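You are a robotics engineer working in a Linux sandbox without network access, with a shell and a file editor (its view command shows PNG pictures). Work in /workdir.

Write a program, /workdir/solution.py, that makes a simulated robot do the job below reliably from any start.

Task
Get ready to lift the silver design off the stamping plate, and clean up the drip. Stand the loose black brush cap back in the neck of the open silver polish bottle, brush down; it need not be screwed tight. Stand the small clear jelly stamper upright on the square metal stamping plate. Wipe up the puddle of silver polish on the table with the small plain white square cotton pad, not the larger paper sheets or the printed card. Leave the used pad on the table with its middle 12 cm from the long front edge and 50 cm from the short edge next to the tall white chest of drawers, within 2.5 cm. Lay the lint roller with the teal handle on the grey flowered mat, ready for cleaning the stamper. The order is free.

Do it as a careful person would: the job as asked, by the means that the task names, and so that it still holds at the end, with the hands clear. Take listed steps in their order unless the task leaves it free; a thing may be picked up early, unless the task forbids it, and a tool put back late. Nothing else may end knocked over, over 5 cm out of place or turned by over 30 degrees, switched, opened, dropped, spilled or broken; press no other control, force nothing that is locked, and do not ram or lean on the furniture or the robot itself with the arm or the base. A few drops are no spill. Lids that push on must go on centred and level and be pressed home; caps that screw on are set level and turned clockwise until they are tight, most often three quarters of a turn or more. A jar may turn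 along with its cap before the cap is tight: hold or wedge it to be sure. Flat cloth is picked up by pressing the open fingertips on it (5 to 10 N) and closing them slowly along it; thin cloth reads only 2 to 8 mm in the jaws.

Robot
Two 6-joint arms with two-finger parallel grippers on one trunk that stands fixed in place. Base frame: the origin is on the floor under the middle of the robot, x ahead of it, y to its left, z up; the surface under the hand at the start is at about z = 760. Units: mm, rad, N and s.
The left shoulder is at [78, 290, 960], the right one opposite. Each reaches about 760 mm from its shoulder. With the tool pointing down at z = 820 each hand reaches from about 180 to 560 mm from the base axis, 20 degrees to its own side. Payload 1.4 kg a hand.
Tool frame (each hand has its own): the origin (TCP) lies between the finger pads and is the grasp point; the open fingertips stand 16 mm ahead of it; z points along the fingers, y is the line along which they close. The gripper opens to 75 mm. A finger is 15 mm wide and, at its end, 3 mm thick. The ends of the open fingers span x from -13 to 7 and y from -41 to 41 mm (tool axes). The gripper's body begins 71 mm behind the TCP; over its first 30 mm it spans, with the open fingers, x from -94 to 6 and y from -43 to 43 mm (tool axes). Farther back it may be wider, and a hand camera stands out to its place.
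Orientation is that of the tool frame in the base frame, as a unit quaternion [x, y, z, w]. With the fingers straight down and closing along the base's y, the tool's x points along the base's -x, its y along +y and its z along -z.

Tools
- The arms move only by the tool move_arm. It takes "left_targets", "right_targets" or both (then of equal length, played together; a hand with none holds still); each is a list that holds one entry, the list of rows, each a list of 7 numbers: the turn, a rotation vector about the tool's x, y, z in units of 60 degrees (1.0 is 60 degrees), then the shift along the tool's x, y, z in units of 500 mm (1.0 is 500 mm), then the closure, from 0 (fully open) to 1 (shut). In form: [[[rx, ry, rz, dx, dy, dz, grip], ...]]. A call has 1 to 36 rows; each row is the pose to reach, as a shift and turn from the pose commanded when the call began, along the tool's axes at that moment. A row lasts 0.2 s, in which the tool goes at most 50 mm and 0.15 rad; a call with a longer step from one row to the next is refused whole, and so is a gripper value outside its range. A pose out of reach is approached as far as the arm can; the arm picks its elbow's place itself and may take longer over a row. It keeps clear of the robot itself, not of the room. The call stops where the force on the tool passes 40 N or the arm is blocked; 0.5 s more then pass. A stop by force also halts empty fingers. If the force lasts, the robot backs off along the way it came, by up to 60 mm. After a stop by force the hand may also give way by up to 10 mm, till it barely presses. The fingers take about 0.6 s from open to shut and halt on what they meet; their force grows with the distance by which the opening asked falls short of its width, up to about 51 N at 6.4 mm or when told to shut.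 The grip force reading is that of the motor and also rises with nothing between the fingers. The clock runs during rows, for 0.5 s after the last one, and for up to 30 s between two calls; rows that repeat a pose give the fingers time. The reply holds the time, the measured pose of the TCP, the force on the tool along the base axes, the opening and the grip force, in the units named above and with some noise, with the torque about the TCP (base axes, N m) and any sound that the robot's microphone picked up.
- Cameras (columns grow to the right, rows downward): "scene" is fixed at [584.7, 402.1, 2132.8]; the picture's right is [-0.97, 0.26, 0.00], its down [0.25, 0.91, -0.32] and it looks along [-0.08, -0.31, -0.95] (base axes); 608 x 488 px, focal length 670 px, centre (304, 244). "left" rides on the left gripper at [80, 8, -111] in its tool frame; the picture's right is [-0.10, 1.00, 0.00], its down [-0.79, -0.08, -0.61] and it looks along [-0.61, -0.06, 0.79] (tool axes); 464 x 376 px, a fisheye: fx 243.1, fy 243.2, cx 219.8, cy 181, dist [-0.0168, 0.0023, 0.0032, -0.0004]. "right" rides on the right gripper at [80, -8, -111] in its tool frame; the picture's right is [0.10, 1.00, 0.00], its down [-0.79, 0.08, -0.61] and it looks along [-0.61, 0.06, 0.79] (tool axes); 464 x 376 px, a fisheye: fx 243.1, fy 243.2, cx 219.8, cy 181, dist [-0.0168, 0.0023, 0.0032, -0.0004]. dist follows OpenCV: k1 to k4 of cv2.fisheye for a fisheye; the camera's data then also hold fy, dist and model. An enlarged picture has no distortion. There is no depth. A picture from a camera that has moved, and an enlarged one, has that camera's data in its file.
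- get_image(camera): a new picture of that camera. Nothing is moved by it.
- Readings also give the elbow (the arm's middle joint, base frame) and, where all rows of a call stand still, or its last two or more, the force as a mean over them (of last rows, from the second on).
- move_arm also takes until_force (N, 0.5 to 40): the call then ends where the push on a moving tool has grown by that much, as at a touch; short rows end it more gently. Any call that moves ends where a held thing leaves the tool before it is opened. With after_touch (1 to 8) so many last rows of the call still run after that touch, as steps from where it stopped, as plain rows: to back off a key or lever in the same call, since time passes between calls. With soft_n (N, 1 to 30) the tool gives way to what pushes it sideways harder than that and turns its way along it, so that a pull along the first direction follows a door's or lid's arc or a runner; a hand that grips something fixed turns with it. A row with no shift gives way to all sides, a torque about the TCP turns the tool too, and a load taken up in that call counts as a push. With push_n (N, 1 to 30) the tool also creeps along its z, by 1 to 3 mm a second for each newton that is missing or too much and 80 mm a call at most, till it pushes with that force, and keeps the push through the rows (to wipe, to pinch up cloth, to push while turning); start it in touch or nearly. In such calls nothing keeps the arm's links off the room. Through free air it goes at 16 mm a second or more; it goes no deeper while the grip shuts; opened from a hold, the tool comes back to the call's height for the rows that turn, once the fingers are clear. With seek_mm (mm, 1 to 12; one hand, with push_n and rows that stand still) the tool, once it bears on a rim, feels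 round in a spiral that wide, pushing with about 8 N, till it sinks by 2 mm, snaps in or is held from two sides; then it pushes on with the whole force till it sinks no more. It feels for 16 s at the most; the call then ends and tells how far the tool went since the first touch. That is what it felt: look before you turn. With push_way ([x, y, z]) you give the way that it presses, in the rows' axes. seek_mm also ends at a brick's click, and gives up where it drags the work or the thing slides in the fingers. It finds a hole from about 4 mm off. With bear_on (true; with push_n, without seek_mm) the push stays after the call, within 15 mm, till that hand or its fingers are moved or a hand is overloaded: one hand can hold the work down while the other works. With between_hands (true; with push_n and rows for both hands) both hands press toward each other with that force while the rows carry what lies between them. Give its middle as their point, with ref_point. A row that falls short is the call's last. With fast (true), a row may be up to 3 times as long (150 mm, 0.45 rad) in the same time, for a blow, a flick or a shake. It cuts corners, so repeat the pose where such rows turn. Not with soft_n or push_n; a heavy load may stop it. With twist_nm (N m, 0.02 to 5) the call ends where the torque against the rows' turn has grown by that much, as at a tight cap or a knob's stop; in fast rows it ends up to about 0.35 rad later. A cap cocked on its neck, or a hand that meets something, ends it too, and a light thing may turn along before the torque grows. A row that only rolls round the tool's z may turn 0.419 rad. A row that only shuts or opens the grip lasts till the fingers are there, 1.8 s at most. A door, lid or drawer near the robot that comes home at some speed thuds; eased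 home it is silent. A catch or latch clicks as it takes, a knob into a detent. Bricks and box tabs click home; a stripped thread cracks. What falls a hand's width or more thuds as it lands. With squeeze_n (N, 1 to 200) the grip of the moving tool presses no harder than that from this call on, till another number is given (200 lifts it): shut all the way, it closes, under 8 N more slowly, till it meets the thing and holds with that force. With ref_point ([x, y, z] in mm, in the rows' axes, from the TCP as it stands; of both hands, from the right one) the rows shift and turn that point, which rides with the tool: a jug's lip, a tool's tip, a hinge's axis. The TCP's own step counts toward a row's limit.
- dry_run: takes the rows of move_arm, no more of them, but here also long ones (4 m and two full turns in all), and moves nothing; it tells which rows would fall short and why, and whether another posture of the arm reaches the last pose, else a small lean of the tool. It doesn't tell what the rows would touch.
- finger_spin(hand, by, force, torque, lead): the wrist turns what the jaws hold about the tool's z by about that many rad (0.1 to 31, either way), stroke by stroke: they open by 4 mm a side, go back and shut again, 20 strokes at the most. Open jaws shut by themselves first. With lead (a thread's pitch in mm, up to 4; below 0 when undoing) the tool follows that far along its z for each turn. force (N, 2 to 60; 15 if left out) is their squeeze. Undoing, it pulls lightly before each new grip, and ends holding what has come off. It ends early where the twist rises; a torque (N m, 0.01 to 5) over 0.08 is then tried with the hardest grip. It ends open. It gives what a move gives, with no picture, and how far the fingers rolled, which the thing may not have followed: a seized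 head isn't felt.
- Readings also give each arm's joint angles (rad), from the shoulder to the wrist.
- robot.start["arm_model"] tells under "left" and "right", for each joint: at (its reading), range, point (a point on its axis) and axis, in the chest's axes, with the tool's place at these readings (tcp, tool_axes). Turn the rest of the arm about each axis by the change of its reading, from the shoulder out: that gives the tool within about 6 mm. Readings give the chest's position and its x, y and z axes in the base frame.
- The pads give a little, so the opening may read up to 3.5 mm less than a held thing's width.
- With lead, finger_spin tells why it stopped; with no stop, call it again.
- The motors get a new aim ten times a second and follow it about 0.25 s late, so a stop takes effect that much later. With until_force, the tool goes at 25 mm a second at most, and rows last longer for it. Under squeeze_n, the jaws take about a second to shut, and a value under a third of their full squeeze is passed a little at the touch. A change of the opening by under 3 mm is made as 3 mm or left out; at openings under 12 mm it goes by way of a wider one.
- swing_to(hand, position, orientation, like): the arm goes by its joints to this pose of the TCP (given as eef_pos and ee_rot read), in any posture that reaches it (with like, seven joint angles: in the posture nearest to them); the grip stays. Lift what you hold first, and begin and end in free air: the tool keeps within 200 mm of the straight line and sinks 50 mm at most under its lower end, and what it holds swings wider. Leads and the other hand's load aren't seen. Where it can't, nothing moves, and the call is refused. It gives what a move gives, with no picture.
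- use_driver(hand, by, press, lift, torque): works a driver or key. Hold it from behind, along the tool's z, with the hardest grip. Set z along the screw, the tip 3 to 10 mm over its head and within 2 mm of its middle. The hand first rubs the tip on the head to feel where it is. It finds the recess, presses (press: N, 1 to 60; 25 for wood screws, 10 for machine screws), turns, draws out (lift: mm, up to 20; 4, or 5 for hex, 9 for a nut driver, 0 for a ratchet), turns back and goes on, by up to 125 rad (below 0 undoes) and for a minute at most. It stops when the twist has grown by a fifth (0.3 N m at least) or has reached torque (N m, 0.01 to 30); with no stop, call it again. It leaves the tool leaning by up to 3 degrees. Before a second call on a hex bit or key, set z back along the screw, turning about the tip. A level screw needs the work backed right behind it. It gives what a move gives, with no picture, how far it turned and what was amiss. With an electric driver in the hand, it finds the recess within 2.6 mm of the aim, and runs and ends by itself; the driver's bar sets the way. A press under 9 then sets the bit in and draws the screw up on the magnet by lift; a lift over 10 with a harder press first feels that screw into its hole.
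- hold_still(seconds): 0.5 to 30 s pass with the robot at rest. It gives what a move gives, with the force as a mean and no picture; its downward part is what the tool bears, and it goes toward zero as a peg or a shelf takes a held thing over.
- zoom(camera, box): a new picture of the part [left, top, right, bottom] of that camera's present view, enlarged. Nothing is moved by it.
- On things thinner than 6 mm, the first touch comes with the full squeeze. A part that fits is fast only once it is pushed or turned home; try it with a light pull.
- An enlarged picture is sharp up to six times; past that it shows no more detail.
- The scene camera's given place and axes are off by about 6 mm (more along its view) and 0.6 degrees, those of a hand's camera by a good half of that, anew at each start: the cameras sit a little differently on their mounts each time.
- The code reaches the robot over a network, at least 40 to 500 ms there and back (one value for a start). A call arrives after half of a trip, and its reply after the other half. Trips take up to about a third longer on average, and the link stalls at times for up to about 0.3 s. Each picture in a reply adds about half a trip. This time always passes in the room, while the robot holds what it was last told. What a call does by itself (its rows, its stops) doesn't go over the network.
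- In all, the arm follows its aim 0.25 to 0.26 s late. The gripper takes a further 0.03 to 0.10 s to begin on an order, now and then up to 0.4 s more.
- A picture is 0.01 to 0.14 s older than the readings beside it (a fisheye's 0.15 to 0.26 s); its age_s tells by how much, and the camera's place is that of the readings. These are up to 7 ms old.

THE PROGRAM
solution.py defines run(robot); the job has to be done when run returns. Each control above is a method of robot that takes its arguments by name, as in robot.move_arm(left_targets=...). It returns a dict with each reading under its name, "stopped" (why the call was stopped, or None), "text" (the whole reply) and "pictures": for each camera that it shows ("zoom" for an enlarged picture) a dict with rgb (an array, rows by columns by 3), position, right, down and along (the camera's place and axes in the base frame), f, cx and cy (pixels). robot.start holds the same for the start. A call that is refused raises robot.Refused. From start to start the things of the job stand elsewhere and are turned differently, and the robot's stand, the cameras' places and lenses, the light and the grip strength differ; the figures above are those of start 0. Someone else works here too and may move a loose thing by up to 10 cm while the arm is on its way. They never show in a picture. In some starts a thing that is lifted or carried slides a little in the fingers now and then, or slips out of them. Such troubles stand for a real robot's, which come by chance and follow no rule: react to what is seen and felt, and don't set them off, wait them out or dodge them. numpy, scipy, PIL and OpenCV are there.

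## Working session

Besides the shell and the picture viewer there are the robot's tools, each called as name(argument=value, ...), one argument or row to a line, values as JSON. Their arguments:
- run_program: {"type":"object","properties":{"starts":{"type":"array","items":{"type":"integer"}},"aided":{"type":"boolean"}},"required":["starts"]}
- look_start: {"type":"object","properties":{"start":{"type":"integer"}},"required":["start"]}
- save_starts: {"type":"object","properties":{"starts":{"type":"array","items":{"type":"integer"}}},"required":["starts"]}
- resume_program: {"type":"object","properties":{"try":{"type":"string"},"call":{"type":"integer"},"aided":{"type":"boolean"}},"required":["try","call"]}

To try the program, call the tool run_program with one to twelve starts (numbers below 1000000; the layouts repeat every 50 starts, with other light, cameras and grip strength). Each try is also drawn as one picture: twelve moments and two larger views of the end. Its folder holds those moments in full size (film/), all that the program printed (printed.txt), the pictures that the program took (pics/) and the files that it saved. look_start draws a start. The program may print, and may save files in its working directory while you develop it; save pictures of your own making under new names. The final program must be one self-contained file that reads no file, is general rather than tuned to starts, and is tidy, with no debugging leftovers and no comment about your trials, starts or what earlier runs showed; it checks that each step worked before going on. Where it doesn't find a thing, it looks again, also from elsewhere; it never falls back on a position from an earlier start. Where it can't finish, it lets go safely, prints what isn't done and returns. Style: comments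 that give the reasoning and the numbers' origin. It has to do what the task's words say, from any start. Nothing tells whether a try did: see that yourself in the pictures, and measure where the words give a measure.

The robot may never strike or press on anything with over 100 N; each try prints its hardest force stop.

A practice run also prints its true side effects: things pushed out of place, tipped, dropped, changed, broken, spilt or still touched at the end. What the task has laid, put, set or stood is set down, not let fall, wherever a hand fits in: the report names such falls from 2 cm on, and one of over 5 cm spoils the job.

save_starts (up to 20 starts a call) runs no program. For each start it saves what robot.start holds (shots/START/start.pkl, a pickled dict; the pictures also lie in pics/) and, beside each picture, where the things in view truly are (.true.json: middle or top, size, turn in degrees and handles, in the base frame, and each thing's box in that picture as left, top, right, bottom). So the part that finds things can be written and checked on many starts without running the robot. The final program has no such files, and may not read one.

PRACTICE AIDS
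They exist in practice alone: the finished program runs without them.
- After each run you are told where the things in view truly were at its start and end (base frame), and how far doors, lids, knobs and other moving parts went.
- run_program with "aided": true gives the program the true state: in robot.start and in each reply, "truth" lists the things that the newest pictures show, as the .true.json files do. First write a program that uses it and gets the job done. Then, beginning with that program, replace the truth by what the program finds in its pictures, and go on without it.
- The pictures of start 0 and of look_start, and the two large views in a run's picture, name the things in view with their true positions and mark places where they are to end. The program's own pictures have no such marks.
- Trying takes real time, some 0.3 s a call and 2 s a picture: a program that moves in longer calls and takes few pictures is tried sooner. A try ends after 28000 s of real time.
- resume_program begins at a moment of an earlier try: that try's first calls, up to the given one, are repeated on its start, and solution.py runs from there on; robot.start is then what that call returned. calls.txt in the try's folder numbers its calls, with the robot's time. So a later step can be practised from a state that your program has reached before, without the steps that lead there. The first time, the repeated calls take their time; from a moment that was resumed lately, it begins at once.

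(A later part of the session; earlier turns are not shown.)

```bash
cd /workdir; sed -i 's/^aim=rd(C\[n0-1\]\[2\])/aim=rd([c[2] for c in C[:n0] if side+"_eef_pos" in c[2]][-1])/' t26.py; python t26.py 030_start13 right 45 103 | cut -c1-190 | awk 'NR<12 || NR>32'
```

```text
46 7 None cmd [ -4.75  -4.85 -50.69] read [350.5 -99.2 799.9] aim-read [-1.95 -2.45 -4.29] rot [-0.44  0.42 -0.08] F [-0.8, 0.7, 1.3]
50 3 None cmd [ -1.61   0.35 -18.  ] read [349.8 -99.2 781.6] aim-read [-2.86 -2.1  -3.99] rot [-0.36  0.35  0.36] F [-0.9, 0.1, 1.9]
53 2 None cmd [-0.97  0.81 -4.82] read [348.6 -99.3 777.3] aim-read [-2.63 -1.2  -4.5 ] rot [-0.54  0.55  0.25] F [0.3, -0.3, 2.5]
54 8 2 cmd [0. 0. 0.] read [348.8 -99.4 776.9] aim-read [-2.83 -1.1  -4.1 ] rot [-0.54  0.55  0.25] F [-2.3, -0.4, 5.4]
55 20 2 cmd [ 1.86 88.31  0.73] read [351.1 -14.4 778.1] aim-read [-3.27  2.22 -4.58] rot [-0.58  0.51  0.11] F [-4.4, -5.4, 4.5]
56 36 2 cmd [-0.28 17.98  0.22] read [351.8   4.2 778.2] aim-read [-4.25  1.59 -4.45] rot [-0.77  0.55  0.07] F [-3.2, -3.7, 5.0]
57 36 2 cmd [-0.38 17.45  0.2 ] read [351.4  19.9 778.3] aim-read [-4.22  3.34 -4.35] rot [-0.7   0.34  0.19] F [-4.2, -7.8, 5.4]
58 22 2 cmd [-0.23 10.54  0.11] read [350.9  30.6 778.6] aim-read [-3.95  3.19 -4.54] rot [-0.54  0.35  0.28] F [-3.1, -5.9, 5.2]
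60 33 2 cmd [0. 0. 0.] read [351.1  31.1 778.5] aim-read [-4.15  2.69 -4.44] rot [-0.54  0.35  0.17] F [-2.2, -4.2, 5.8]
61 33 2 cmd [0. 0. 0.] read [351.3  31.3 778.5] aim-read [-4.35  2.49 -4.44] rot [-0.54  0.35  0.17] F [-2.0, -4.6, 5.2]
62 33 2 cmd [0. 0. 0.] read [351.3  31.5 778.5] aim-read [-4.35  2.29 -4.44] rot [-0.54  0.35  0.17] F [-3.0, -4.3, 5.4]
96 33 2 cmd [0. 0. 0.] read [350.8 123.3 780.4] aim-read [-5.78  6.4  -5.61] rot [0.22 0.21 0.22] F [0.1, -4.2, 5.5]
97 33 2 cmd [0. 0. 0.] read [350.8 123.4 780.4] aim-read [-5.78  6.3  -5.61] rot [0.22 0.21 0.22] F [-0.3, -4.2, 5.0]
98 33 2 cmd [0. 0. 0.] read [350.8 123.5 780.4] aim-read [-5.78  6.2  -5.61] rot [0.22 0.21 0.22] F [-0.2, -3.3, 4.5]
100 20 2 cmd [  3.9  -89.72  -0.52] read [360.5  79.8 780. ] aim-read [-11.58 -39.82  -5.73] rot [-8.82  2.74 -0.17] F [2.8, 7.7, 6.6]
101 12 2 cmd [-19.67 -51.56  -2.02] read [355.1  33.3 779.8] aim-read [-25.85 -44.88  -7.55] rot [-10.47   5.35   0.47] F [3.0, 6.2, 6.8]
102 4 2 cmd [-5.66 -2.61 -0.26] read [352.8  30.4 779.8] aim-read [-29.21 -44.59  -7.81] rot [-10.58   5.66   0.53] F [3.9, 6.3, 7.0]
time: 318.2
left_eef_pos: [130.0, 490.6, 1005.1]
left_ee_rot: [-0.573, 0.819, 0.001, -0.001]
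left_contact_force: [0.5, 0.2, -0.5]
left_torque: [0.02, -0.04, 0.01]
left_width: 74.9
left_grip_force: 0.1
left_joint angles: [-1.216, -0.091, 0.0, 1.813, 1.419, 1.574, 0.005]
left_elbow: [59.0, 296.1, 1223.0]
right_eef_pos: [352.8, 30.4, 779.8]
right_ee_rot: [0.454, 0.885, 0.098, 0.012]
right_contact_force: [3.9, 6.3, 7.0]
right_torque: [-0.04, 0.07, -0.01]
right_width: 24.0
right_grip_force: 0.0
right_joint angles: [0.728, 0.684, 0.0, 1.773, 0.49, 1.524, 1.681]
right_elbow: [200.0, -175.9, 1164.9]
right joints allow a turn about the tool's z of: [0.349, -3.84]
chest position: [-0.2, 0.1, 959.9]
chest axes: [[1.0, 0.0, 0.0001], [0.0, 1.0, -0.0001], [-0.0001, 0.0001, 1.0]]
```

```bash
cd /workdir; cat > t26.py <<'E'
from data import *
run,side,n0,n1=sys.argv[1],sys.argv[2],int(sys.argv[3]),int(sys.argv[4]);C=dev.calls(run)
A=Arm.__new__(Arm);A.sign=1. if side=='right' else -1.;A.shoulder=np.array([60.0, -300.0 * A.sign, 960.0])
def rd(r): return np.array(r[side+'_eef_pos']),Rotation.from_quat(r[side+'_ee_rot']).as_matrix()
aim=rd([c[2] for c in C[:n0] if side+"_eef_pos" in c[2]][-1])
np.set_printoptions(precision=1)
for n in range(n0,min(n1,len(C))):
    name,kw,r=C[n]
    if name!='move_arm' or side+'_targets' not in kw: continue
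    row=np.array(kw[side+'_targets'][0][-1]);p,R=aim;d=R@row[3:6]*500;aim=p+d,R@spin(row[:3]*np.pi/3)
    q,Q=rd(r);print(n,len(kw[side+'_targets'][0]),kw.get('push_n'),'cmd',d,'lag',aim[0]-q,'dq',np.round((A.inverse(*aim)[0]-A.inverse(q,Q)[0])*1000).astype(int),'F',r[side+'_contact_force'],'T',r[side+'_torque'],r['text'].split('\n')[-1][:0],r['stopped'] or '')
E
python t26.py 030_start13 right 45 103 | cut -c1-190 | awk 'NR<8 || NR>34'; python t26.py 029_start4 right 74 88| cut -c1-190;  python t26.py 030_start9 right 50 80| cut -c1-190
```

```text
46 7 None cmd [ -4.8  -4.8 -50.7] lag [-2.  -2.4 -4.3] dq [-2  8  8 -6  3 -1] F [-0.8, 0.7, 1.3] T [-0.01, 0.04, -0.04]  
50 3 None cmd [ -1.6   0.3 -18. ] lag [-2.9 -2.1 -4. ] dq [ 0  6 10 -8  3 -6] F [-0.9, 0.1, 1.9] T [-0.04, 0.03, 0.03]  
53 2 None cmd [-1.   0.8 -4.8] lag [-2.6 -1.2 -4.5] dq [ 2 12  2 -1  4 -2] F [0.3, -0.3, 2.5] T [-0.07, 0.01, 0.04]  
54 8 2 cmd [0. 0. 0.] lag [-2.8 -1.1 -4.1] dq [ 3 11  2  0  4 -1] F [-2.3, -0.4, 5.4] T [-0.08, -0.03, -0.01]  
55 20 2 cmd [ 1.9 88.3  0.7] lag [-3.3  2.2 -4.6] dq [10 16 -9  6  2  8] F [-4.4, -5.4, 4.5] T [0.03, -0.03, 0.04]  
56 36 2 cmd [-0.3 18.   0.2] lag [-4.2  1.6 -4.5] dq [11 14 -7  9  4 10] F [-3.2, -3.7, 5.0] T [-0.03, 0.04, 0.04]  
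57 36 2 cmd [-0.4 17.5  0.2] lag [-4.2  3.3 -4.4] dq [ 14  16 -11   8   5  11] F [-4.2, -7.8, 5.4] T [0.07, 0.01, 0.07]  
98 33 2 cmd [0. 0. 0.] lag [-5.8  6.2 -5.6] dq [15 15 -7 -9 -5 11] F [-0.2, -3.3, 4.5] T [0.01, 0.02, 0.04]  
100 20 2 cmd [  3.9 -89.7  -0.5] lag [-11.6 -39.8  -5.7] dq [-17 -11  16 138  74 -19] F [2.8, 7.7, 6.6] T [-0.18, 0.04, -0.11]  
101 12 2 cmd [-19.7 -51.6  -2. ] lag [-25.9 -44.9  -7.5] dq [-11 -12  17 186  73 -26] F [3.0, 6.2, 6.8] T [-0.09, 0.06, -0.06]  
102 4 2 cmd [-5.7 -2.6 -0.3] lag [-29.2 -44.6  -7.8] dq [ -6 -15  23 189  71 -22] F [3.9, 6.3, 7.0] T [-0.04, 0.07, -0.01]  
76 2 None cmd [-2.4  2.  -5.2] lag [-0.1  2.2 -0.2] dq [ 3  1  0 -7 -2 -1] F [0.9, 0.8, 1.1] T [-0.05, 0.0, -0.04]  
77 8 2 cmd [0. 0. 0.] lag [0.3 1.9 4.4] dq [  2  -5 -11  14  -2   0] F [-0.3, -1.1, 4.0] T [-0.1, -0.08, -0.02]  
79 33 4 cmd [0. 0. 0.] lag [0.5 1.7 4.6] dq [  3  -7 -10  13   1  -1] F [0.3, -1.1, 6.2] T [-0.11, -0.06, -0.02]  
80 8 4 cmd [ 2.7 29.3  0.3] lag [ 2.2 10.2  4.1] dq [ 16  -1 -19  -8   4  12] F [-3.9, -5.9, 5.4] T [-0.02, -0.02, 0.02]  
81 13 4 cmd [  2.8 -59.7   0.1] lag [ -2.8 -30.5   4.9] dq [-23 -33   9  97  88 -20] F [1.6, 7.0, 5.5] T [-0.16, -0.11, -0.12]  
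82 8 4 cmd [  9.5 -30.7  -0.1] lag [ -3.3 -34.4   4.7] dq [-27 -33   2 111 109 -23] F [1.7, 8.1, 6.6] T [-0.19, -0.09, -0.11]  
83 16 4 cmd [13.8 63.3  1.8] lag [ 8.7 11.7  6.3] dq [ 16  -3 -29 -14  16  16] F [-8.3, -7.3, 7.3] T [0.05, -0.1, 0.04]  
84 16 4 cmd [-39.2  47.8  -0.6] lag [-9.4  6.   6. ] dq [ 25  -2 -24  43   0   6] F [-1.1, -6.1, 6.5] T [0.01, -0.01, 0.05]  
85 20 4 cmd [-17.3 -85.5  -1.3] lag [-22.1 -43.1   5.9] dq [-20 -47  16 197  83 -30] F [1.7, 6.4, 7.5] T [-0.15, -0.16, -0.12]  
86 4 4 cmd [ 5.2 -9.4  0. ] lag [-17.6 -43.1   6.1] dq [-25 -48  15 183  96 -28] F [-0.4, 5.6, 7.6] T [-0.07, -0.15, -0.11]  
51 2 None cmd [-0.6  0.1 -4.6] lag [-0.1  0.3 -0.1] dq [ 0 -2  4 -4 -1  4] F [0.5, 0.6, 2.0] T [0.01, 0.05, 0.0]  
52 8 2 cmd [0. 0. 0.] lag [-0.2  0.3  0.4] dq [ 0 -1  0  1 -1  1] F [0.1, 0.4, 5.3] T [-0.06, -0.05, 0.02]  
53 20 2 cmd [ 4.  85.6  0.4] lag [-0.9  5.3  0. ] dq [ 13   9 -17  10   4  19] F [-4.0, -4.7, 4.5] T [0.0, -0.07, 0.08]  
54 4 2 cmd [-1.4  5.3  0. ] lag [-1.6  5.4  0.1] dq [ 13   8 -16  10   0  15] F [-2.1, -3.5, 4.5] T [-0.03, 0.0, 0.03]  
55 8 2 cmd [-0.5 11.7  0.1] lag [-1.5  4.7  0.2] dq [ 11  11 -21  17  -1  13] F [-2.6, -4.3, 4.2] T [-0.02, 0.03, 0.08]  
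56 20 2 cmd [34.5 16.6  0.6] lag [6.3 0.9 0.4] dq [ -4  10 -23   4   8   5] F [-4.6, -3.5, 4.0] T [0.0, -0.11, -0.02]  
57 8 2 cmd [ 8.2 -3.9  0.1] lag [ 8.  -2.8  0.8] dq [ -8  11 -29  15  20   3] F [-9.0, -5.8, 5.6] T [-0.03, -0.05, -0.01]  
58 20 2 cmd [14.4 29.7  0.2] lag [3.2 3.9 0.5] dq [  8  16 -36  16  17  17] F [-4.0, -5.4, 4.9] T [0.08, -0.03, 0.05]  
59 8 2 cmd [-4.5  7.6 -0. ] lag [-1.3  6.9  0.6] dq [ 15  18 -39  22   8  15] F [-4.0, -6.2, 5.5] T [0.03, -0.01, 0.07]  
60 20 2 cmd [-19.5  32.9  -0.2] lag [-6.9  4.7  0.2] dq [ 16  19 -37  37  -1  11] F [-3.0, -5.6, 4.4] T [-0.02, 0.05, 0.1]  
62 20 2 cmd [-36.6   6.   -0.5] lag [-21.4  -3.8  -0.5] dq [ 22   4  -3  70 -15   4] F [5.9, 1.3, 5.5] T [-0.05, 0.0, 0.06]  
63 12 2 cmd [-16.4 -10.8  -0.6] lag [-28.  -14.1  -0.7] dq [ 18  -2   6 111 -15  -3] F [5.7, 3.5, 5.1] T [-0.07, -0.08, 0.07]  
64 8 2 cmd [-6.7 -9.6 -0.4] lag [-30.3 -21.   -0.9] dq [ 15  -5   7 140  -8  -6] F [6.1, 2.6, 5.4] T [-0.08, -0.07, 0.12]  
65 24 2 cmd [-34.7 -28.   -1.8] lag [-36.4 -32.9  -2. ] dq [ 15 -12  14 187   3 -10] F [5.9, 3.9, 6.3] T [-0.07, -0.12, 0.06]  
66 22 2 cmd [-16.6 -36.2  -1.5] lag [-30.7 -41.7  -2.9] dq [ -5 -15  19 194  21 -28] F [4.2, 5.2, 6.9] T [-0.05, -0.11, -0.08]  
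67 8 2 cmd [10.9 -2.9  0.3] lag [-17.3 -33.7  -2.9] dq [-12  -2  -1 154  39 -22] F [-2.2, 0.8, 6.4] T [-0.03, -0.13, -0.07]  
68 12 2 cmd [15.3  8.1  0.5] lag [ -3.1 -22.2  -3. ] dq [-15   4  -5  81  47 -14] F [-4.4, 0.7, 5.6] T [-0.03, -0.07, -0.1]  
69 12 2 cmd [14.4 10.9  0.3] lag [  8.4 -11.8  -3.2] dq [-13  10 -16  30  55  -4] F [-5.7, -1.0, 5.5] T [0.01, -0.05, -0.05]  
70 8 2 cmd [11.3 10.1  0.1] lag [17.4 -3.  -4. ] dq [-13  13 -20 -19  55   6] F [-7.1, -3.9, 6.3] T [0.11, -0.03, -0.05]  
71 16 2 cmd [ 20.3 -16.    0.1] lag [11.  -9.2 -3.4] dq [-15  10 -14   9  49   1] F [-2.5, 2.4, 4.7] T [-0.03, -0.01, -0.06]  
73 12 2 cmd [ 18.2 -13.    0.1] lag [ 7.6 -9.2 -2.6] dq [ -9   9 -16  18  50   4] F [-2.9, -0.4, 5.1] T [-0.07, -0.07, -0.05]  
74 12 2 cmd [20.2 12.1  0.2] lag [14.5 -1.5 -3.3] dq [ -7  16 -29 -12  43  10] F [-8.2, -5.0, 5.0] T [0.08, -0.02, -0.01]  
75 8 2 cmd [ 6.5  7.9 -0. ] lag [12.9  1.3 -3.6] dq [ -3  18 -28 -17  35  14] F [-6.0, -4.3, 5.5] T [0.04, 0.04, -0.01]  
76 16 2 cmd [ 5.5 24.6 -0.2] lag [ 6.   8.1 -3.7] dq [ 10  18 -25 -19  15  22] F [-5.0, -6.1, 4.3] T [0.02, -0.04, 0.03]  
77 8 2 cmd [-6.2  7.7 -0.1] lag [ 0.5 11.2 -3.8] dq [ 17  20 -24 -16  -1  18] F [-2.9, -5.0, 5.2] T [0.0, 0.04, 0.04]  
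78 16 2 cmd [-15.8  21.4  -0.2] lag [-7.1  8.4 -3.6] dq [ 20  22 -27  14  -8  14] F [-2.2, -5.4, 4.5] T [-0.03, 0.08, 0.04]  
```

```bash
cd /workdir; python - <<'E'
s=open('src/h_job.py').read()
s=s.replace("""            p, R = arm.aim
            p = at_height(arm.reading()[0], p[2])
            arm.play([(p + height * UP, R) for height in (0, 0, 0, 15, 30, 45, 60)])
""","""            p, R = arm.reading()
            p = at_height(p, arm.aim[0][2])
            arm.play(arm.rows([arm.inverse(p + height * UP, R)[0] for height in (0, 0, 0, 60)], 12))
""")
open('src/h_job.py','w').write(s)
s=open('exp6.py').read()
i=s.index("    measure('0');v=")
s=s[:i]+"""    b=measure('0');push,step=VARIANT[s];print(push,step)
    for k in range(6):
        d=np.array([0,1. if b[1]<P[1]+15 else -1]);pad=S[PAD][:2];new(24,push)
        if (pad-b)@d>-55:
            go(np.array([b[0]-62,pad[1]]),6,8);go(b+[-62,0]-60*d,6,8)
        go(b-60*d,6);end=P+d*(25+5*k);go(end,step);snap(str(k));go(end-45*d,6,10);b=measure(str(k+1))
VARIANT={1:(1,1),6:(1,5),9:(5,2)}
"""
open('exp6.py','w').write(s)
E
```

```text
(no output)
```

run_program(
  starts=[1,6,9],
)

```text
start 1: the program ran to its end; ended at 616 s after 280 calls; force stops 0; side effects: none; picture: runs/031_start1/film.png
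truly, at the start (base frame, mm): polish brush cap middle [591.0, 35.0, 770.0], turned 32.0 degrees; silver stamping polish middle [506.0, 38.0, 785.0], turned 76.0 degrees; jelly stamper middle [612.0, 233.0, 784.0], turned 47.0 degrees; penguin stamping plate middle [589.0, 62.0, 762.0], turned 126.0 degrees; cotton pad middle [350.0, -100.0, 761.0], its own corners [[319.0, -77.0, 761.0], [327.0, -131.0, 761.0], [381.0, -123.0, 761.0], [373.0, -69.0, 761.0]], 100% lying open; table front strip top [305.0, 50.0, 760.0], turned -90.0 degrees; lint roller middle [381.0, 378.0, 783.0], turned -129.0 degrees; flowered work mat middle [598.0, 50.0, 761.0], turned -90.0 degrees; practice nail on the grey stand middle [483.0, 165.0, 778.0], turned -78.0 degrees; sticky roll middle [349.0, 338.0, 783.0], turned to -0.0 degrees (shut 0.0, open 360.0); practice nail on the white stand middle [490.0, 220.0, 778.0], turned -95.0 degrees; polish brush cap middle [505.0, -205.0, 798.0], turned -115.0 degrees; blue stamping polish middle [505.0, -205.0, 783.0], turned -115.0 degrees; practice nail on the pink stand middle [500.0, 305.0, 777.0], turned -86.0 degrees; practice nail on the black stand middle [550.0, 225.0, 778.0], turned -104.0 degrees; polish brush cap middle [515.0, -265.0, 798.0], turned -101.0 degrees
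truly, at the end (base frame, mm): polish brush cap middle [591.0, 35.0, 770.0], turned 32.0 degrees; silver stamping polish middle [506.0, 38.0, 785.0], turned 76.0 degrees; jelly stamper middle [612.0, 233.0, 784.0], turned 47.0 degrees; penguin stamping plate middle [589.0, 62.0, 762.0], turned 126.0 degrees; cotton pad middle [340.0, 64.0, 761.0], its own corners [[373.0, 83.0, 761.0], [359.0, 31.0, 761.0], [307.0, 45.0, 761.0], [322.0, 98.0, 761.0]], 100% lying open; table front strip top [305.0, 50.0, 760.0], turned -90.0 degrees; lint roller middle [381.0, 378.0, 783.0], turned -129.0 degrees; flowered work mat middle [598.0, 50.0, 761.0], turned -90.0 degrees; sticky roll middle [349.0, 338.0, 783.0], turned to -0.0 degrees (shut 0.0, open 360.0)
truly, parts that move: sticky roll turns from 0 (shut) to 360 (open) degrees: -0 at the start, -0 to -0 on the way, -0 at the end; jelly stamper head slides from 0 (shut) to 4 (open) mm: -0 at the start, -0 to -0 on the way, -0 at the end
1 1

start 6: the program ran to its end; ended at 558 s after 277 calls; force stops 0; side effects: none; picture: runs/031_start6/film.png
truly, at the start (base frame, mm): polish brush cap middle [591.0, 35.0, 770.0], turned 32.0 degrees; silver stamping polish middle [516.0, 60.0, 785.0], turned 91.0 degrees; jelly stamper middle [595.0, 154.0, 784.0], turned -146.0 degrees; penguin stamping plate middle [589.0, 62.0, 762.0], turned 126.0 degrees; cotton pad middle [350.0, -100.0, 761.0], its own corners [[319.0, -77.0, 761.0], [327.0, -131.0, 761.0], [381.0, -123.0, 761.0], [373.0, -69.0, 761.0]], 100% lying open; table front strip top [305.0, 50.0, 760.0], turned -90.0 degrees; lint roller middle [353.0, 393.0, 783.0], turned -154.0 degrees; flowered work mat middle [598.0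, 50.0, 761.0], turned -90.0 degrees; sticky roll middle [306.0, 370.0, 783.0], turned to -0.0 degrees (shut 0.0, open 360.0); practice nail on the white stand middle [490.0, 220.0, 778.0], turned -95.0 degrees; practice nail on the grey stand middle [483.0, 165.0, 778.0], turned -78.0 degrees; practice nail on the pink stand middle [500.0, 305.0, 777.0], turned -86.0 degrees; practice nail on the yellow stand middle [505.0, 365.0, 777.0], turned -68.0 degrees; practice nail on the black stand middle [550.0, 225.0, 778.0], turned -104.0 degrees; practice nail on the green stand middle [560.0, 305.0, 777.0], turned -77.0 degrees; jelly stamper head middle [595.0, 154.0, 813.0], slid to -0.0 (shut 0.0, open 4.0)
truly, at the end (base frame, mm): polish brush cap middle [591.0, 35.0, 770.0], turned 32.0 degrees; silver stamping polish middle [516.0, 60.0, 785.0], turned 91.0 degrees; jelly stamper middle [595.0, 154.0, 784.0], turned -146.0 degrees; penguin stamping plate middle [589.0, 62.0, 762.0], turned 126.0 degrees; cotton pad middle [348.0, 65.0, 761.0], its own corners [[327.0, 96.0, 761.0], [316.0, 43.0, 761.0], [370.0, 33.0, 761.0], [379.0, 87.0, 761.0]], 100% lying open; table front strip top [305.0, 50.0, 760.0], turned -90.0 degrees; lint roller middle [353.0, 393.0, 783.0], turned -154.0 degrees; flowered work mat middle [598.0, 50.0, 761.0], turned -90.0 degrees; sticky roll middle [306.0, 370.0, 783.0], turned to -0.0 degrees (shut 0.0, open 360.0)
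truly, parts that move: sticky roll turns from 0 (shut) to 360 (open) degrees: -0 at the start, -0 to -0 on the way, -0 at the end; jelly stamper head slides from 0 (shut) to 4 (open) mm: -0 at the start, -0 to -0 on the way, -0 at the end
1 5

start 9: the program ran to its end; ended at 637 s after 300 calls; force stops 0; side effects: none; picture: runs/031_start9/film.png
truly, at the start (base frame, mm): polish brush cap middle [591.0, 35.0, 770.0], turned 32.0 degrees; silver stamping polish middle [497.0, 64.0, 785.0], turned -37.0 degrees; jelly stamper middle [633.0, 139.0, 784.0], turned -161.0 degrees; penguin stamping plate middle [589.0, 62.0, 762.0], turned 126.0 degrees; cotton pad middle [350.0, -100.0, 761.0], its own corners [[319.0, -77.0, 761.0], [327.0, -131.0, 761.0], [381.0, -123.0, 761.0], [373.0, -69.0, 761.0]], 100% lying open; table front strip top [305.0, 50.0, 760.0], turned -90.0 degrees; lint roller middle [339.0, 461.0, 783.0], turned 3.0 degrees; flowered work mat middle [598.0, 50.0, 761.0], turned -90.0 degrees; practice nail on the grey stand middle [483.0, 165.0, 778.0], turned -78.0 degrees; practice nail on the white stand middle [490.0, 220.0, 778.0], turned -95.0 degrees; practice nail on the pink stand middle [500.0, 305.0, 777.0], turned -86.0 degrees; polish brush cap middle [505.0, -205.0, 798.0], turned -115.0 degrees; practice nail on the black stand middle [550.0, 225.0, 778.0], turned -104.0 degrees; blue stamping polish middle [505.0, -205.0, 783.0], turned -115.0 degrees; practice nail on the yellow stand middle [505.0, 365.0, 777.0], turned -68.0 degrees; sticky roll middle [390.0, 463.0, 783.0], turned to -0.0 degrees (shut 0.0, open 360.0)
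truly, at the end (base frame, mm): polish brush cap middle [591.0, 35.0, 770.0], turned 32.0 degrees; silver stamping polish middle [497.0, 64.0, 785.0], turned -37.0 degrees; jelly stamper middle [633.0, 139.0, 784.0], turned -161.0 degrees; penguin stamping plate middle [589.0, 62.0, 762.0], turned 126.0 degrees; cotton pad middle [342.0, 50.0, 761.0], its own corners [[312.0, 75.0, 761.0], [318.0, 20.0, 761.0], [371.0, 27.0, 761.0], [366.0, 80.0, 761.0]], 100% lying open; table front strip top [305.0, 50.0, 760.0], turned -90.0 degrees; lint roller middle [339.0, 461.0, 783.0], turned 3.0 degrees; flowered work mat middle [598.0, 50.0, 761.0], turned -90.0 degrees; sticky roll middle [390.0, 463.0, 783.0], turned to -0.0 degrees (shut 0.0, open 360.0)
truly, parts that move: sticky roll turns from 0 (shut) to 360 (open) degrees: -0 at the start, -0 to -0 on the way, -0 at the end; jelly stamper head slides from 0 (shut) to 4 (open) mm: -0 at the start, -0 to -0 on the way, -0 at the end
5 2
```

```bash
cd /workdir; for s in 1 6 9; do echo == $s; grep "MEASURE" runs/031_start$s/log.txt | sed 's/np.float64//g'| cut -c1-200; done; cat > t27.py <<'E'
from data import *
ims=[]
for run in sys.argv[1:]:
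    V=dev.views(run,M);b=cv2.GaussianBlur(np.float32(tag(V,'m0')[0].rgb),(0,0),2)
    for v in [v for v in V if v.tag[0]=='m' and v.tag[1:].isdigit() and v.tag!='m0']:
        im=cv2.GaussianBlur(np.float32(v.rgb),(0,0),1)/b;im/=np.median(im[80:,560:],axis=(0,1))
        g=im.mean(2);c=cv2.applyColorMap(np.uint8(np.clip((g-.75)/.35,0,1)*255),cv2.COLORMAP_JET)[...,::-1]
        ims.append(label(cv2.resize(np.vstack([c[90:370,110:560],np.uint8(np.clip((v.rgb[90:370,110:560]/np.median(v.rgb,axis=(0,1))-.6)/.6,0,1)*255)]),(260,324),interpolation=cv2.INTER_AREA),run+v.tag))
save('v/a.png',tile(ims,6))
E
python t27.py 031_start1 031_start6 031_start9
```

```text
== 1
[46] MEASURE 0 [(1164.25)] bead [0.1 0.4] pad [   0.7 -150. ]
[78] MEASURE 1 [(517.25)] bead [-5.5 51.9] pad [  6.5 -13.1]
[119] MEASURE 2 [(45.0), (209.25)] bead [  3.9 -60.9] pad [ -74.  -132.5]
[158] MEASURE 3 [(54.5), (247.75)] bead [  7.2 -54.1] pad [ -30.  -116.9]
[193] MEASURE 4 [(202.5), (33.5)] bead [-37.4 -13.4] pad [-3.4  5.1]
[234] MEASURE 5 [(246.75), (25.75)] bead [-47.3 -17.7] pad [-8.2  7.5]
[280] MEASURE 6 [(200.0), (25.0)] bead [-44.5 -12.1] pad [-10.4  14.1]
== 6
[46] MEASURE 0 [(1165.75)] bead [-0.3  0.4] pad [   0.7 -149.9]
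[76] MEASURE 1 [(465.25), (13.0)] bead [-5.8 39.8] pad [  4.5 -15.9]
[115] MEASURE 2 [(187.5)] bead [-13.6  44.2] pad [-1.2 10.6]
[152] MEASURE 3 [(83.5), (52.5)] bead [-12.2  40.8] pad [-4.6  6.6]
[190] MEASURE 4 [(152.0), (36.25)] bead [-41.2  -4.5] pad [-4.3  0.1]
[233] MEASURE 5 [(32.5), (23.0), (53.25)] bead [  0.9 -73.9] pad [ 3.2 11.1]
[277] MEASURE 6 [(26.75)] bead [35.5 75.1] pad [-0.8 14.7]
== 9
[38] MEASURE 0 [(1160.0)] bead [-0.   0.3] pad [  -0.5 -150. ]
[67] MEASURE 1 [(466.25)] bead [-2.4 51.4] pad [ 7.3 -7.6]
[112] MEASURE 2 [(140.0), (114.0)] bead [-2.3 44.9] pad [-8.  12.2]
[156] MEASURE 3 [(202.75)] bead [ 27.3 -61. ] pad [ 3.4 12.7]
[206] MEASURE 4 [(194.25)] bead [10.2 70.2] pad [-6.9 -0.2]
[256] MEASURE 5 [(61.75), (60.25)] bead [ 43.2 -61.2] pad [-7.4 10.8]
[300] MEASURE 6 [(62.75), (98.25)] bead [42.8 59.9] pad [-8.4 -0.5]
```

View /workdir/v/a.png

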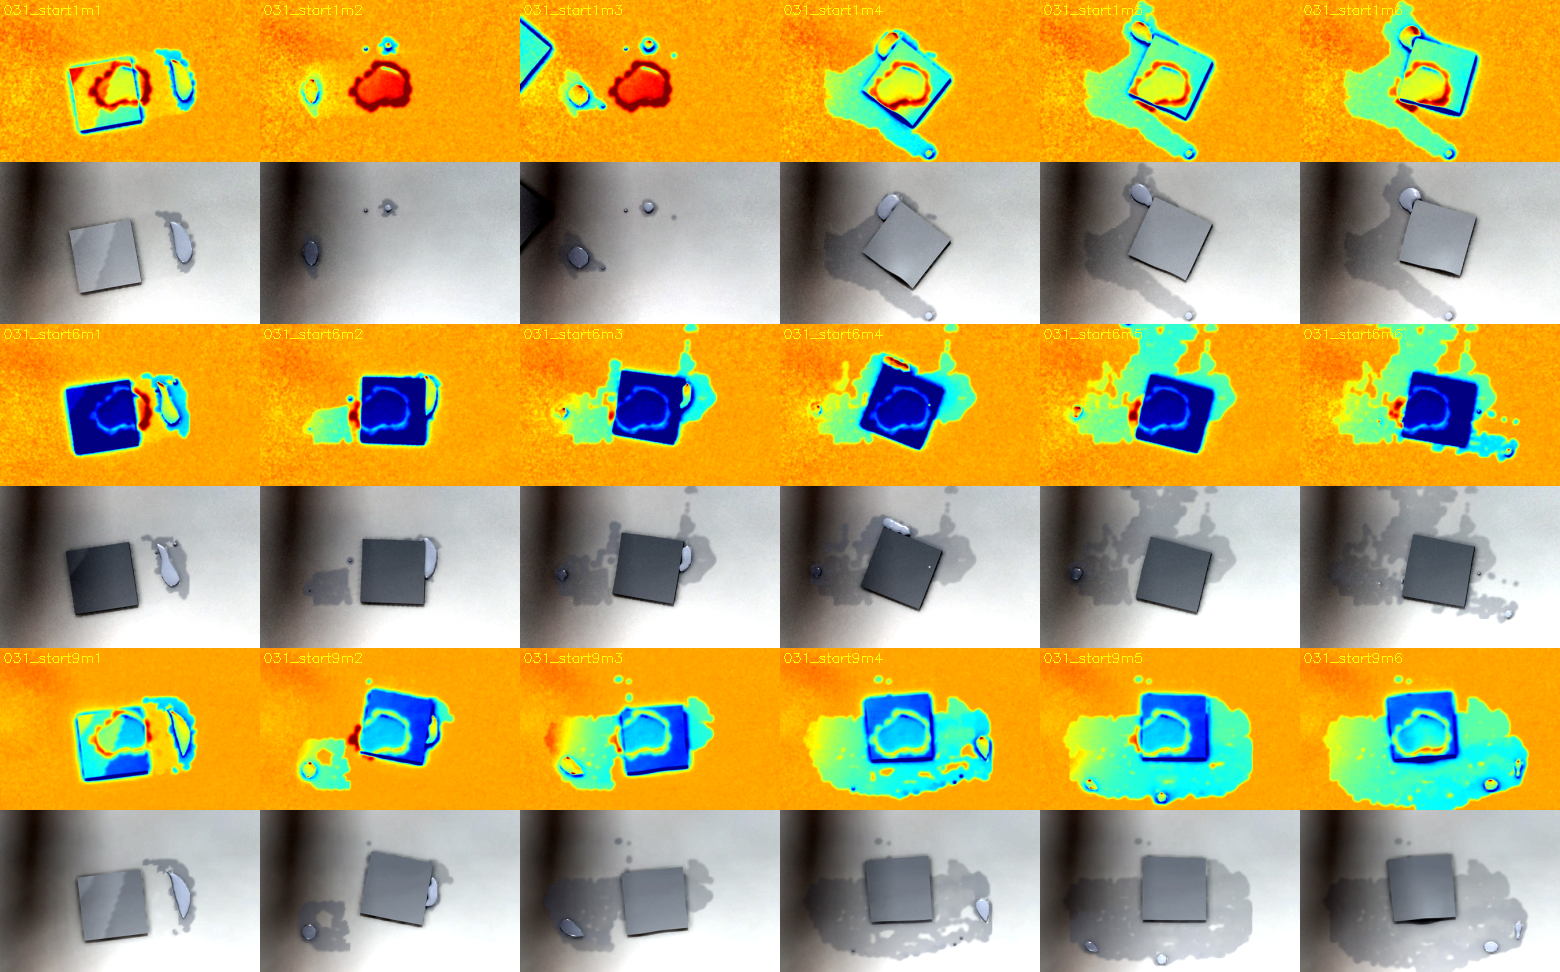

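```bash
cd /workdir; cat > t28.py <<'E'
from data import *
def amounts(v,b):
    im=cv2.GaussianBlur(np.float32(v.rgb),(0,0),1.2)+8;sh=np.log(im)
    tint=sh[...,2]-sh[...,0];tint-=ndimage.median_filter(tint[::8,::8],21).repeat(8,0).repeat(8,1)[:tint.shape[0],:tint.shape[1]]
    return sh,tint
ims=[]
for run in sys.argv[2:]:
    V=dev.views(run,M);ms=[v for v in V if v.tag[0]=='m' and v.tag[1:].isdigit()];b=np.log(cv2.GaussianBlur(np.float32(ms[0].rgb),(0,0),2)+8);out=[]
    pl=Edges(ms[0],1.2)
    for v in ms:
        sh,tint=amounts(v,b);H,W=tint.shape;ok=np.zeros((H,W),bool);ok[10:H-25,10:W-40]=1
        r=(sh-b).mean(2);r-=np.median(r[80:,W-100:]);
        core=broad((tint>.052)&ok&(tint<.2),2);core=ndimage.binary_fill_holes(core);L,n=ndimage.label(core)
        for k in range(1,n+1):
            if (L==k).sum()>6000: core[L==k]=0
        film=broad((r<-.04)&ok,2)
        out.append(f"{v.tag}: {core.sum()/4:.0f}+{max(0,film.sum()/4-3100*(v.tag!='m0')):.0f}")
        if re.fullmatch(sys.argv[1],v.tag) if (re:=__import__('re')) else 0:
            im=np.uint8(np.clip((v.rgb/np.median(v.rgb,axis=(0,1))-.6)/.6,0,1)*255);im[core&~ndimage.binary_erosion(core)]=(255,0,0);ims.append(label(cv2.resize(im,None,fx=.6,fy=.6,interpolation=cv2.INTER_AREA),run+v.tag))
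    print(run,' '.join(out))
save('v/a.png',tile(ims,4))
E
python t28.py 'm[026]' 031_start1 031_start6 031_start9 >/dev/null; python t28.py 'm[26]' 031_start1 031_start6 031_start9 030_start1 030_start6 030_start9 029_start9 029_start19
```

```text
031_start1 m0: 1080+0 m1: 414+1234 m2: 277+0 m3: 317+2490 m4: 264+4222 m5: 262+5246 m6: 248+5457
031_start6 m0: 1052+0 m1: 308+3742 m2: 262+3681 m3: 204+5524 m4: 226+6162 m5: 102+8922 m6: 18+9938
031_start9 m0: 1083+0 m1: 345+3280 m2: 282+4004 m3: 217+5468 m4: 132+9179 m5: 127+10240 m6: 106+12047
030_start1 m0: 1080+0 m1: 433+1262 m2: 304+2684
030_start6 m0: 1050+0 m1: 247+3078
030_start9 m0: 1083+0 m1: 93+6149
029_start9 m0: 1074+0 m1: 279+4126
029_start19 m0: 658+70 m1: 452+3445 m2: 217+3147
```

View /workdir/runs/031_start6/film.png

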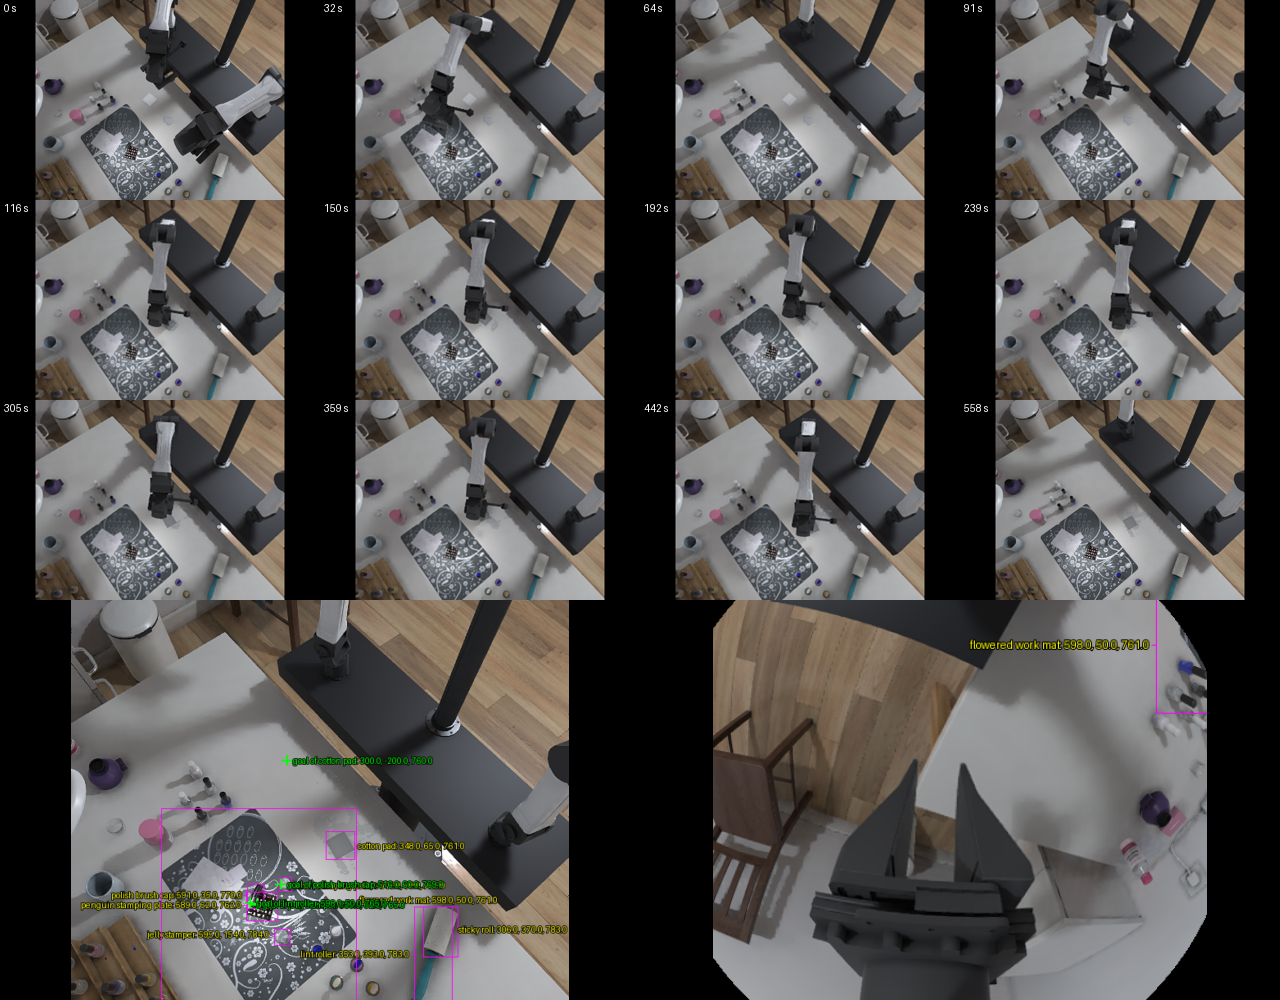

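```bash
cd /workdir; python - <<'E'
from data import *
ims=[]
for run in ('031_start1','031_start6','031_start9'):
    V=dev.views(run,M)
    for v in tag(V,'w0','w1','w3'): ims.append(label(cv2.resize(v.rgb[20:330,60:420],(300,258),interpolation=cv2.INTER_AREA),run+v.tag))
    v=tag(V,'m1')[0];ims.append(label(v.rgb[110:368,220:520].copy(),'m1'))
save('v/a.png',tile(ims,4))
E
```

```text
(no output)
```

View /workdir/v/a.png

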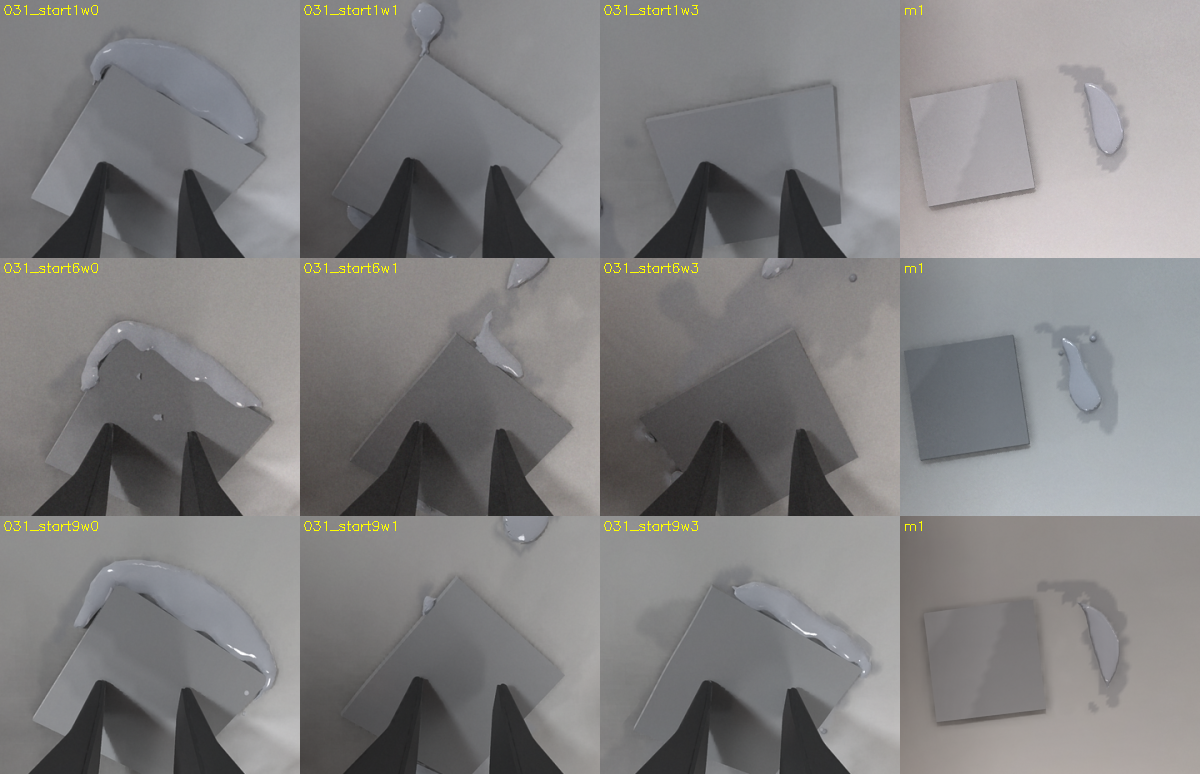

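```bash
cd /workdir; python - <<'E'
s=open('exp6.py').read()
i=s.index("    b=measure('0');push")
s=s[:i]+"""    b=measure('0');push,step,n=VARIANT[s];print(push,step)
    for k in range(n):
        d=np.array([0,1. if b[1]<P[1]+15 else -1]);pad=S[PAD][:2];new(24,push)
        if (pad-b)@d>-55:
            go(np.array([b[0]-62,pad[1]]),6,8);go(b+[-62,0]-60*d,6,8)
        go(b-70*d,6,8);end=P+d*40;go(end,step,12);go(end-60*d,step,15);b=measure(str(k+1))
    for k in range(3):
        new(24,push)
        for i,x in enumerate((-45,-20,5,30,30,5,-20,-45)): go(P+[x,-85*(-1)**i],step,15);go(P+[x,85*(-1)**i],step,15)
        go(P+[-45,-140],step,15);measure(str(n+k+1))
VARIANT={1:(1,5,2),6:(1,10,2),9:(3,20,2)}
"""
open('exp6.py','w').write(s)
E
```

```text
(no output)
```

run_program(
  starts=[1,6,9],
)

```text
start 1: the program ran to its end; ended at 647 s after 287 calls; force stops 0; side effects: none; picture: runs/032_start1/film.png
truly, at the start (base frame, mm): polish brush cap middle [591.0, 35.0, 770.0], turned 32.0 degrees; silver stamping polish middle [506.0, 38.0, 785.0], turned 76.0 degrees; jelly stamper middle [612.0, 233.0, 784.0], turned 47.0 degrees; penguin stamping plate middle [589.0, 62.0, 762.0], turned 126.0 degrees; cotton pad middle [350.0, -100.0, 761.0], its own corners [[319.0, -77.0, 761.0], [327.0, -131.0, 761.0], [381.0, -123.0, 761.0], [373.0, -69.0, 761.0]], 100% lying open; table front strip top [305.0, 50.0, 760.0], turned -90.0 degrees; lint roller middle [381.0, 378.0, 783.0], turned -129.0 degrees; flowered work mat middle [598.0, 50.0, 761.0], turned -90.0 degrees; practice nail on the grey stand middle [483.0, 165.0, 778.0], turned -78.0 degrees; sticky roll middle [349.0, 338.0, 783.0], turned to -0.0 degrees (shut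 0.0, open 360.0); practice nail on the white stand middle [490.0, 220.0, 778.0], turned -95.0 degrees; polish brush cap middle [505.0, -205.0, 798.0], turned -115.0 degrees; blue stamping polish middle [505.0, -205.0, 783.0], turned -115.0 degrees; practice nail on the pink stand middle [500.0, 305.0, 777.0], turned -86.0 degrees; practice nail on the black stand middle [550.0, 225.0, 778.0], turned -104.0 degrees; polish brush cap middle [515.0, -265.0, 798.0], turned -101.0 degrees
truly, at the end (base frame, mm): polish brush cap middle [591.0, 35.0, 770.0], turned 32.0 degrees; silver stamping polish middle [506.0, 38.0, 785.0], turned 76.0 degrees; jelly stamper middle [612.0, 233.0, 784.0], turned 47.0 degrees; penguin stamping plate middle [589.0, 62.0, 762.0], turned 126.0 degrees; cotton pad middle [294.0, -87.0, 761.0], its own corners [[268.0, -116.0, 761.0], [322.0, -112.0, 761.0], [320.0, -60.0, 761.0], [267.0, -61.0, 761.0]], 100% lying open; table front strip top [305.0, 50.0, 760.0], turned -90.0 degrees; lint roller middle [381.0, 378.0, 783.0], turned -129.0 degrees; flowered work mat middle [598.0, 50.0, 761.0], turned -90.0 degrees; sticky roll middle [349.0, 338.0, 783.0], turned to -0.0 degrees (shut 0.0, open 360.0)
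truly, parts that move: sticky roll turns from 0 (shut) to 360 (open) degrees: -0 at the start, -0 to -0 on the way, -0 at the end; jelly stamper head slides from 0 (shut) to 4 (open) mm: -0 at the start, -0 to -0 on the way, -0 at the end
1 5

start 6: the program ran to its end; ended at 208 s after 110 calls; force stops 0; side effects: cotton pad is still touched; picture: runs/032_start6/film.png
truly, at the start (base frame, mm): polish brush cap middle [591.0, 35.0, 770.0], turned 32.0 degrees; silver stamping polish middle [516.0, 60.0, 785.0], turned 91.0 degrees; jelly stamper middle [595.0, 154.0, 784.0], turned -146.0 degrees; penguin stamping plate middle [589.0, 62.0, 762.0], turned 126.0 degrees; cotton pad middle [350.0, -100.0, 761.0], its own corners [[319.0, -77.0, 761.0], [327.0, -131.0, 761.0], [381.0, -123.0, 761.0], [373.0, -69.0, 761.0]], 100% lying open; table front strip top [305.0, 50.0, 760.0], turned -90.0 degrees; lint roller middle [353.0, 393.0, 783.0], turned -154.0 degrees; flowered work mat middle [598.0, 50.0, 761.0], turned -90.0 degrees; sticky roll middle [306.0, 370.0, 783.0], turned to -0.0 degrees (shut 0.0, open 360.0); practice nail on the white stand middle [490.0, 220.0, 778.0], turned -95.0 degrees; practice nail on the grey stand middle [483.0, 165.0, 778.0], turned -78.0 degrees; practice nail on the pink stand middle [500.0, 305.0, 777.0], turned -86.0 degrees; practice nail on the yellow stand middle [505.0, 365.0, 777.0], turned -68.0 degrees; practice nail on the black stand middle [550.0, 225.0, 778.0], turned -104.0 degrees; practice nail on the green stand middle [560.0, 305.0, 777.0], turned -77.0 degrees; jelly stamper head middle [595.0, 154.0, 813.0], slid to -0.0 (shut 0.0, open 4.0)
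truly, at the end (base frame, mm): polish brush cap middle [591.0, 35.0, 770.0], turned 32.0 degrees; silver stamping polish middle [516.0, 60.0, 785.0], turned 91.0 degrees; jelly stamper middle [595.0, 154.0, 784.0], turned -146.0 degrees; penguin stamping plate middle [589.0, 62.0, 762.0], turned 126.0 degrees; cotton pad middle [137.0, -484.0, 976.0], its own corners [[116.0, -455.0, 972.0], [105.0, -501.0, 967.0], [159.0, -513.0, 968.0], [169.0, -465.0, 978.0]], 100% lying open; table front strip top [305.0, 50.0, 760.0], turned -90.0 degrees; lint roller middle [353.0, 393.0, 783.0], turned -154.0 degrees; flowered work mat middle [598.0, 50.0, 761.0], turned -90.0 degrees; sticky roll middle [306.0, 370.0, 783.0], turned to -0.0 degrees (shut 0.0, open 360.0)
truly, parts that move: sticky roll turns from 0 (shut) to 360 (open) degrees: -0 at the start, -0 to -0 on the way, -0 at the end; jelly stamper head slides from 0 (shut) to 4 (open) mm: -0 at the start, -0 to -0 on the way, -0 at the end
1 10
Trouble('neither arm can slide the pad along its way')

start 9: the program ran to its end; ended at 462 s after 261 calls; force stops 0; side effects: none; picture: runs/032_start9/film.png
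truly, at the start (base frame, mm): polish brush cap middle [591.0, 35.0, 770.0], turned 32.0 degrees; silver stamping polish middle [497.0, 64.0, 785.0], turned -37.0 degrees; jelly stamper middle [633.0, 139.0, 784.0], turned -161.0 degrees; penguin stamping plate middle [589.0, 62.0, 762.0], turned 126.0 degrees; cotton pad middle [350.0, -100.0, 761.0], its own corners [[319.0, -77.0, 761.0], [327.0, -131.0, 761.0], [381.0, -123.0, 761.0], [373.0, -69.0, 761.0]], 100% lying open; table front strip top [305.0, 50.0, 760.0], turned -90.0 degrees; lint roller middle [339.0, 461.0, 783.0], turned 3.0 degrees; flowered work mat middle [598.0, 50.0, 761.0], turned -90.0 degrees; practice nail on the grey stand middle [483.0, 165.0, 778.0], turned -78.0 degrees; practice nail on the white stand middle [490.0, 220.0, 778.0], turned -95.0 degrees; practice nail on the pink stand middle [500.0, 305.0, 777.0], turned -86.0 degrees; polish brush cap middle [505.0, -205.0, 798.0], turned -115.0 degrees; practice nail on the black stand middle [550.0, 225.0, 778.0], turned -104.0 degrees; blue stamping polish middle [505.0, -205.0, 783.0], turned -115.0 degrees; practice nail on the yellow stand middle [505.0, 365.0, 777.0], turned -68.0 degrees; sticky roll middle [390.0, 463.0, 783.0], turned to -0.0 degrees (shut 0.0, open 360.0)
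truly, at the end (base frame, mm): polish brush cap middle [591.0, 35.0, 770.0], turned 32.0 degrees; silver stamping polish middle [497.0, 64.0, 785.0], turned -37.0 degrees; jelly stamper middle [633.0, 139.0, 784.0], turned -161.0 degrees; penguin stamping plate middle [589.0, 62.0, 762.0], turned 126.0 degrees; cotton pad middle [299.0, -77.0, 761.0], its own corners [[274.0, -48.0, 761.0], [327.0, -51.0, 761.0], [324.0, -105.0, 761.0], [271.0, -102.0, 761.0]], 100% lying open; table front strip top [305.0, 50.0, 760.0], turned -90.0 degrees; lint roller middle [339.0, 461.0, 783.0], turned 3.0 degrees; flowered work mat middle [598.0, 50.0, 761.0], turned -90.0 degrees; sticky roll middle [390.0, 463.0, 783.0], turned to -0.0 degrees (shut 0.0, open 360.0)
truly, parts that move: sticky roll turns from 0 (shut) to 360 (open) degrees: -0 at the start, -0 to -0 on the way, -0 at the end; jelly stamper head slides from 0 (shut) to 4 (open) mm: -0 at the start, -0 to -0 on the way, -0 at the end
3 20
```

```bash
cd /workdir; sed -i 's/c\[90:370,110:560\]/c[30:390,20:640]/; s/v.rgb\[90:370,110:560\]/v.rgb[30:390,20:640]/; s/(260,324)/(310,360)/; s/tile(ims,6)/tile(ims,5)/' t27.py; python t27.py 032_start1 032_start6 032_start9
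```

```text
(no output)
```

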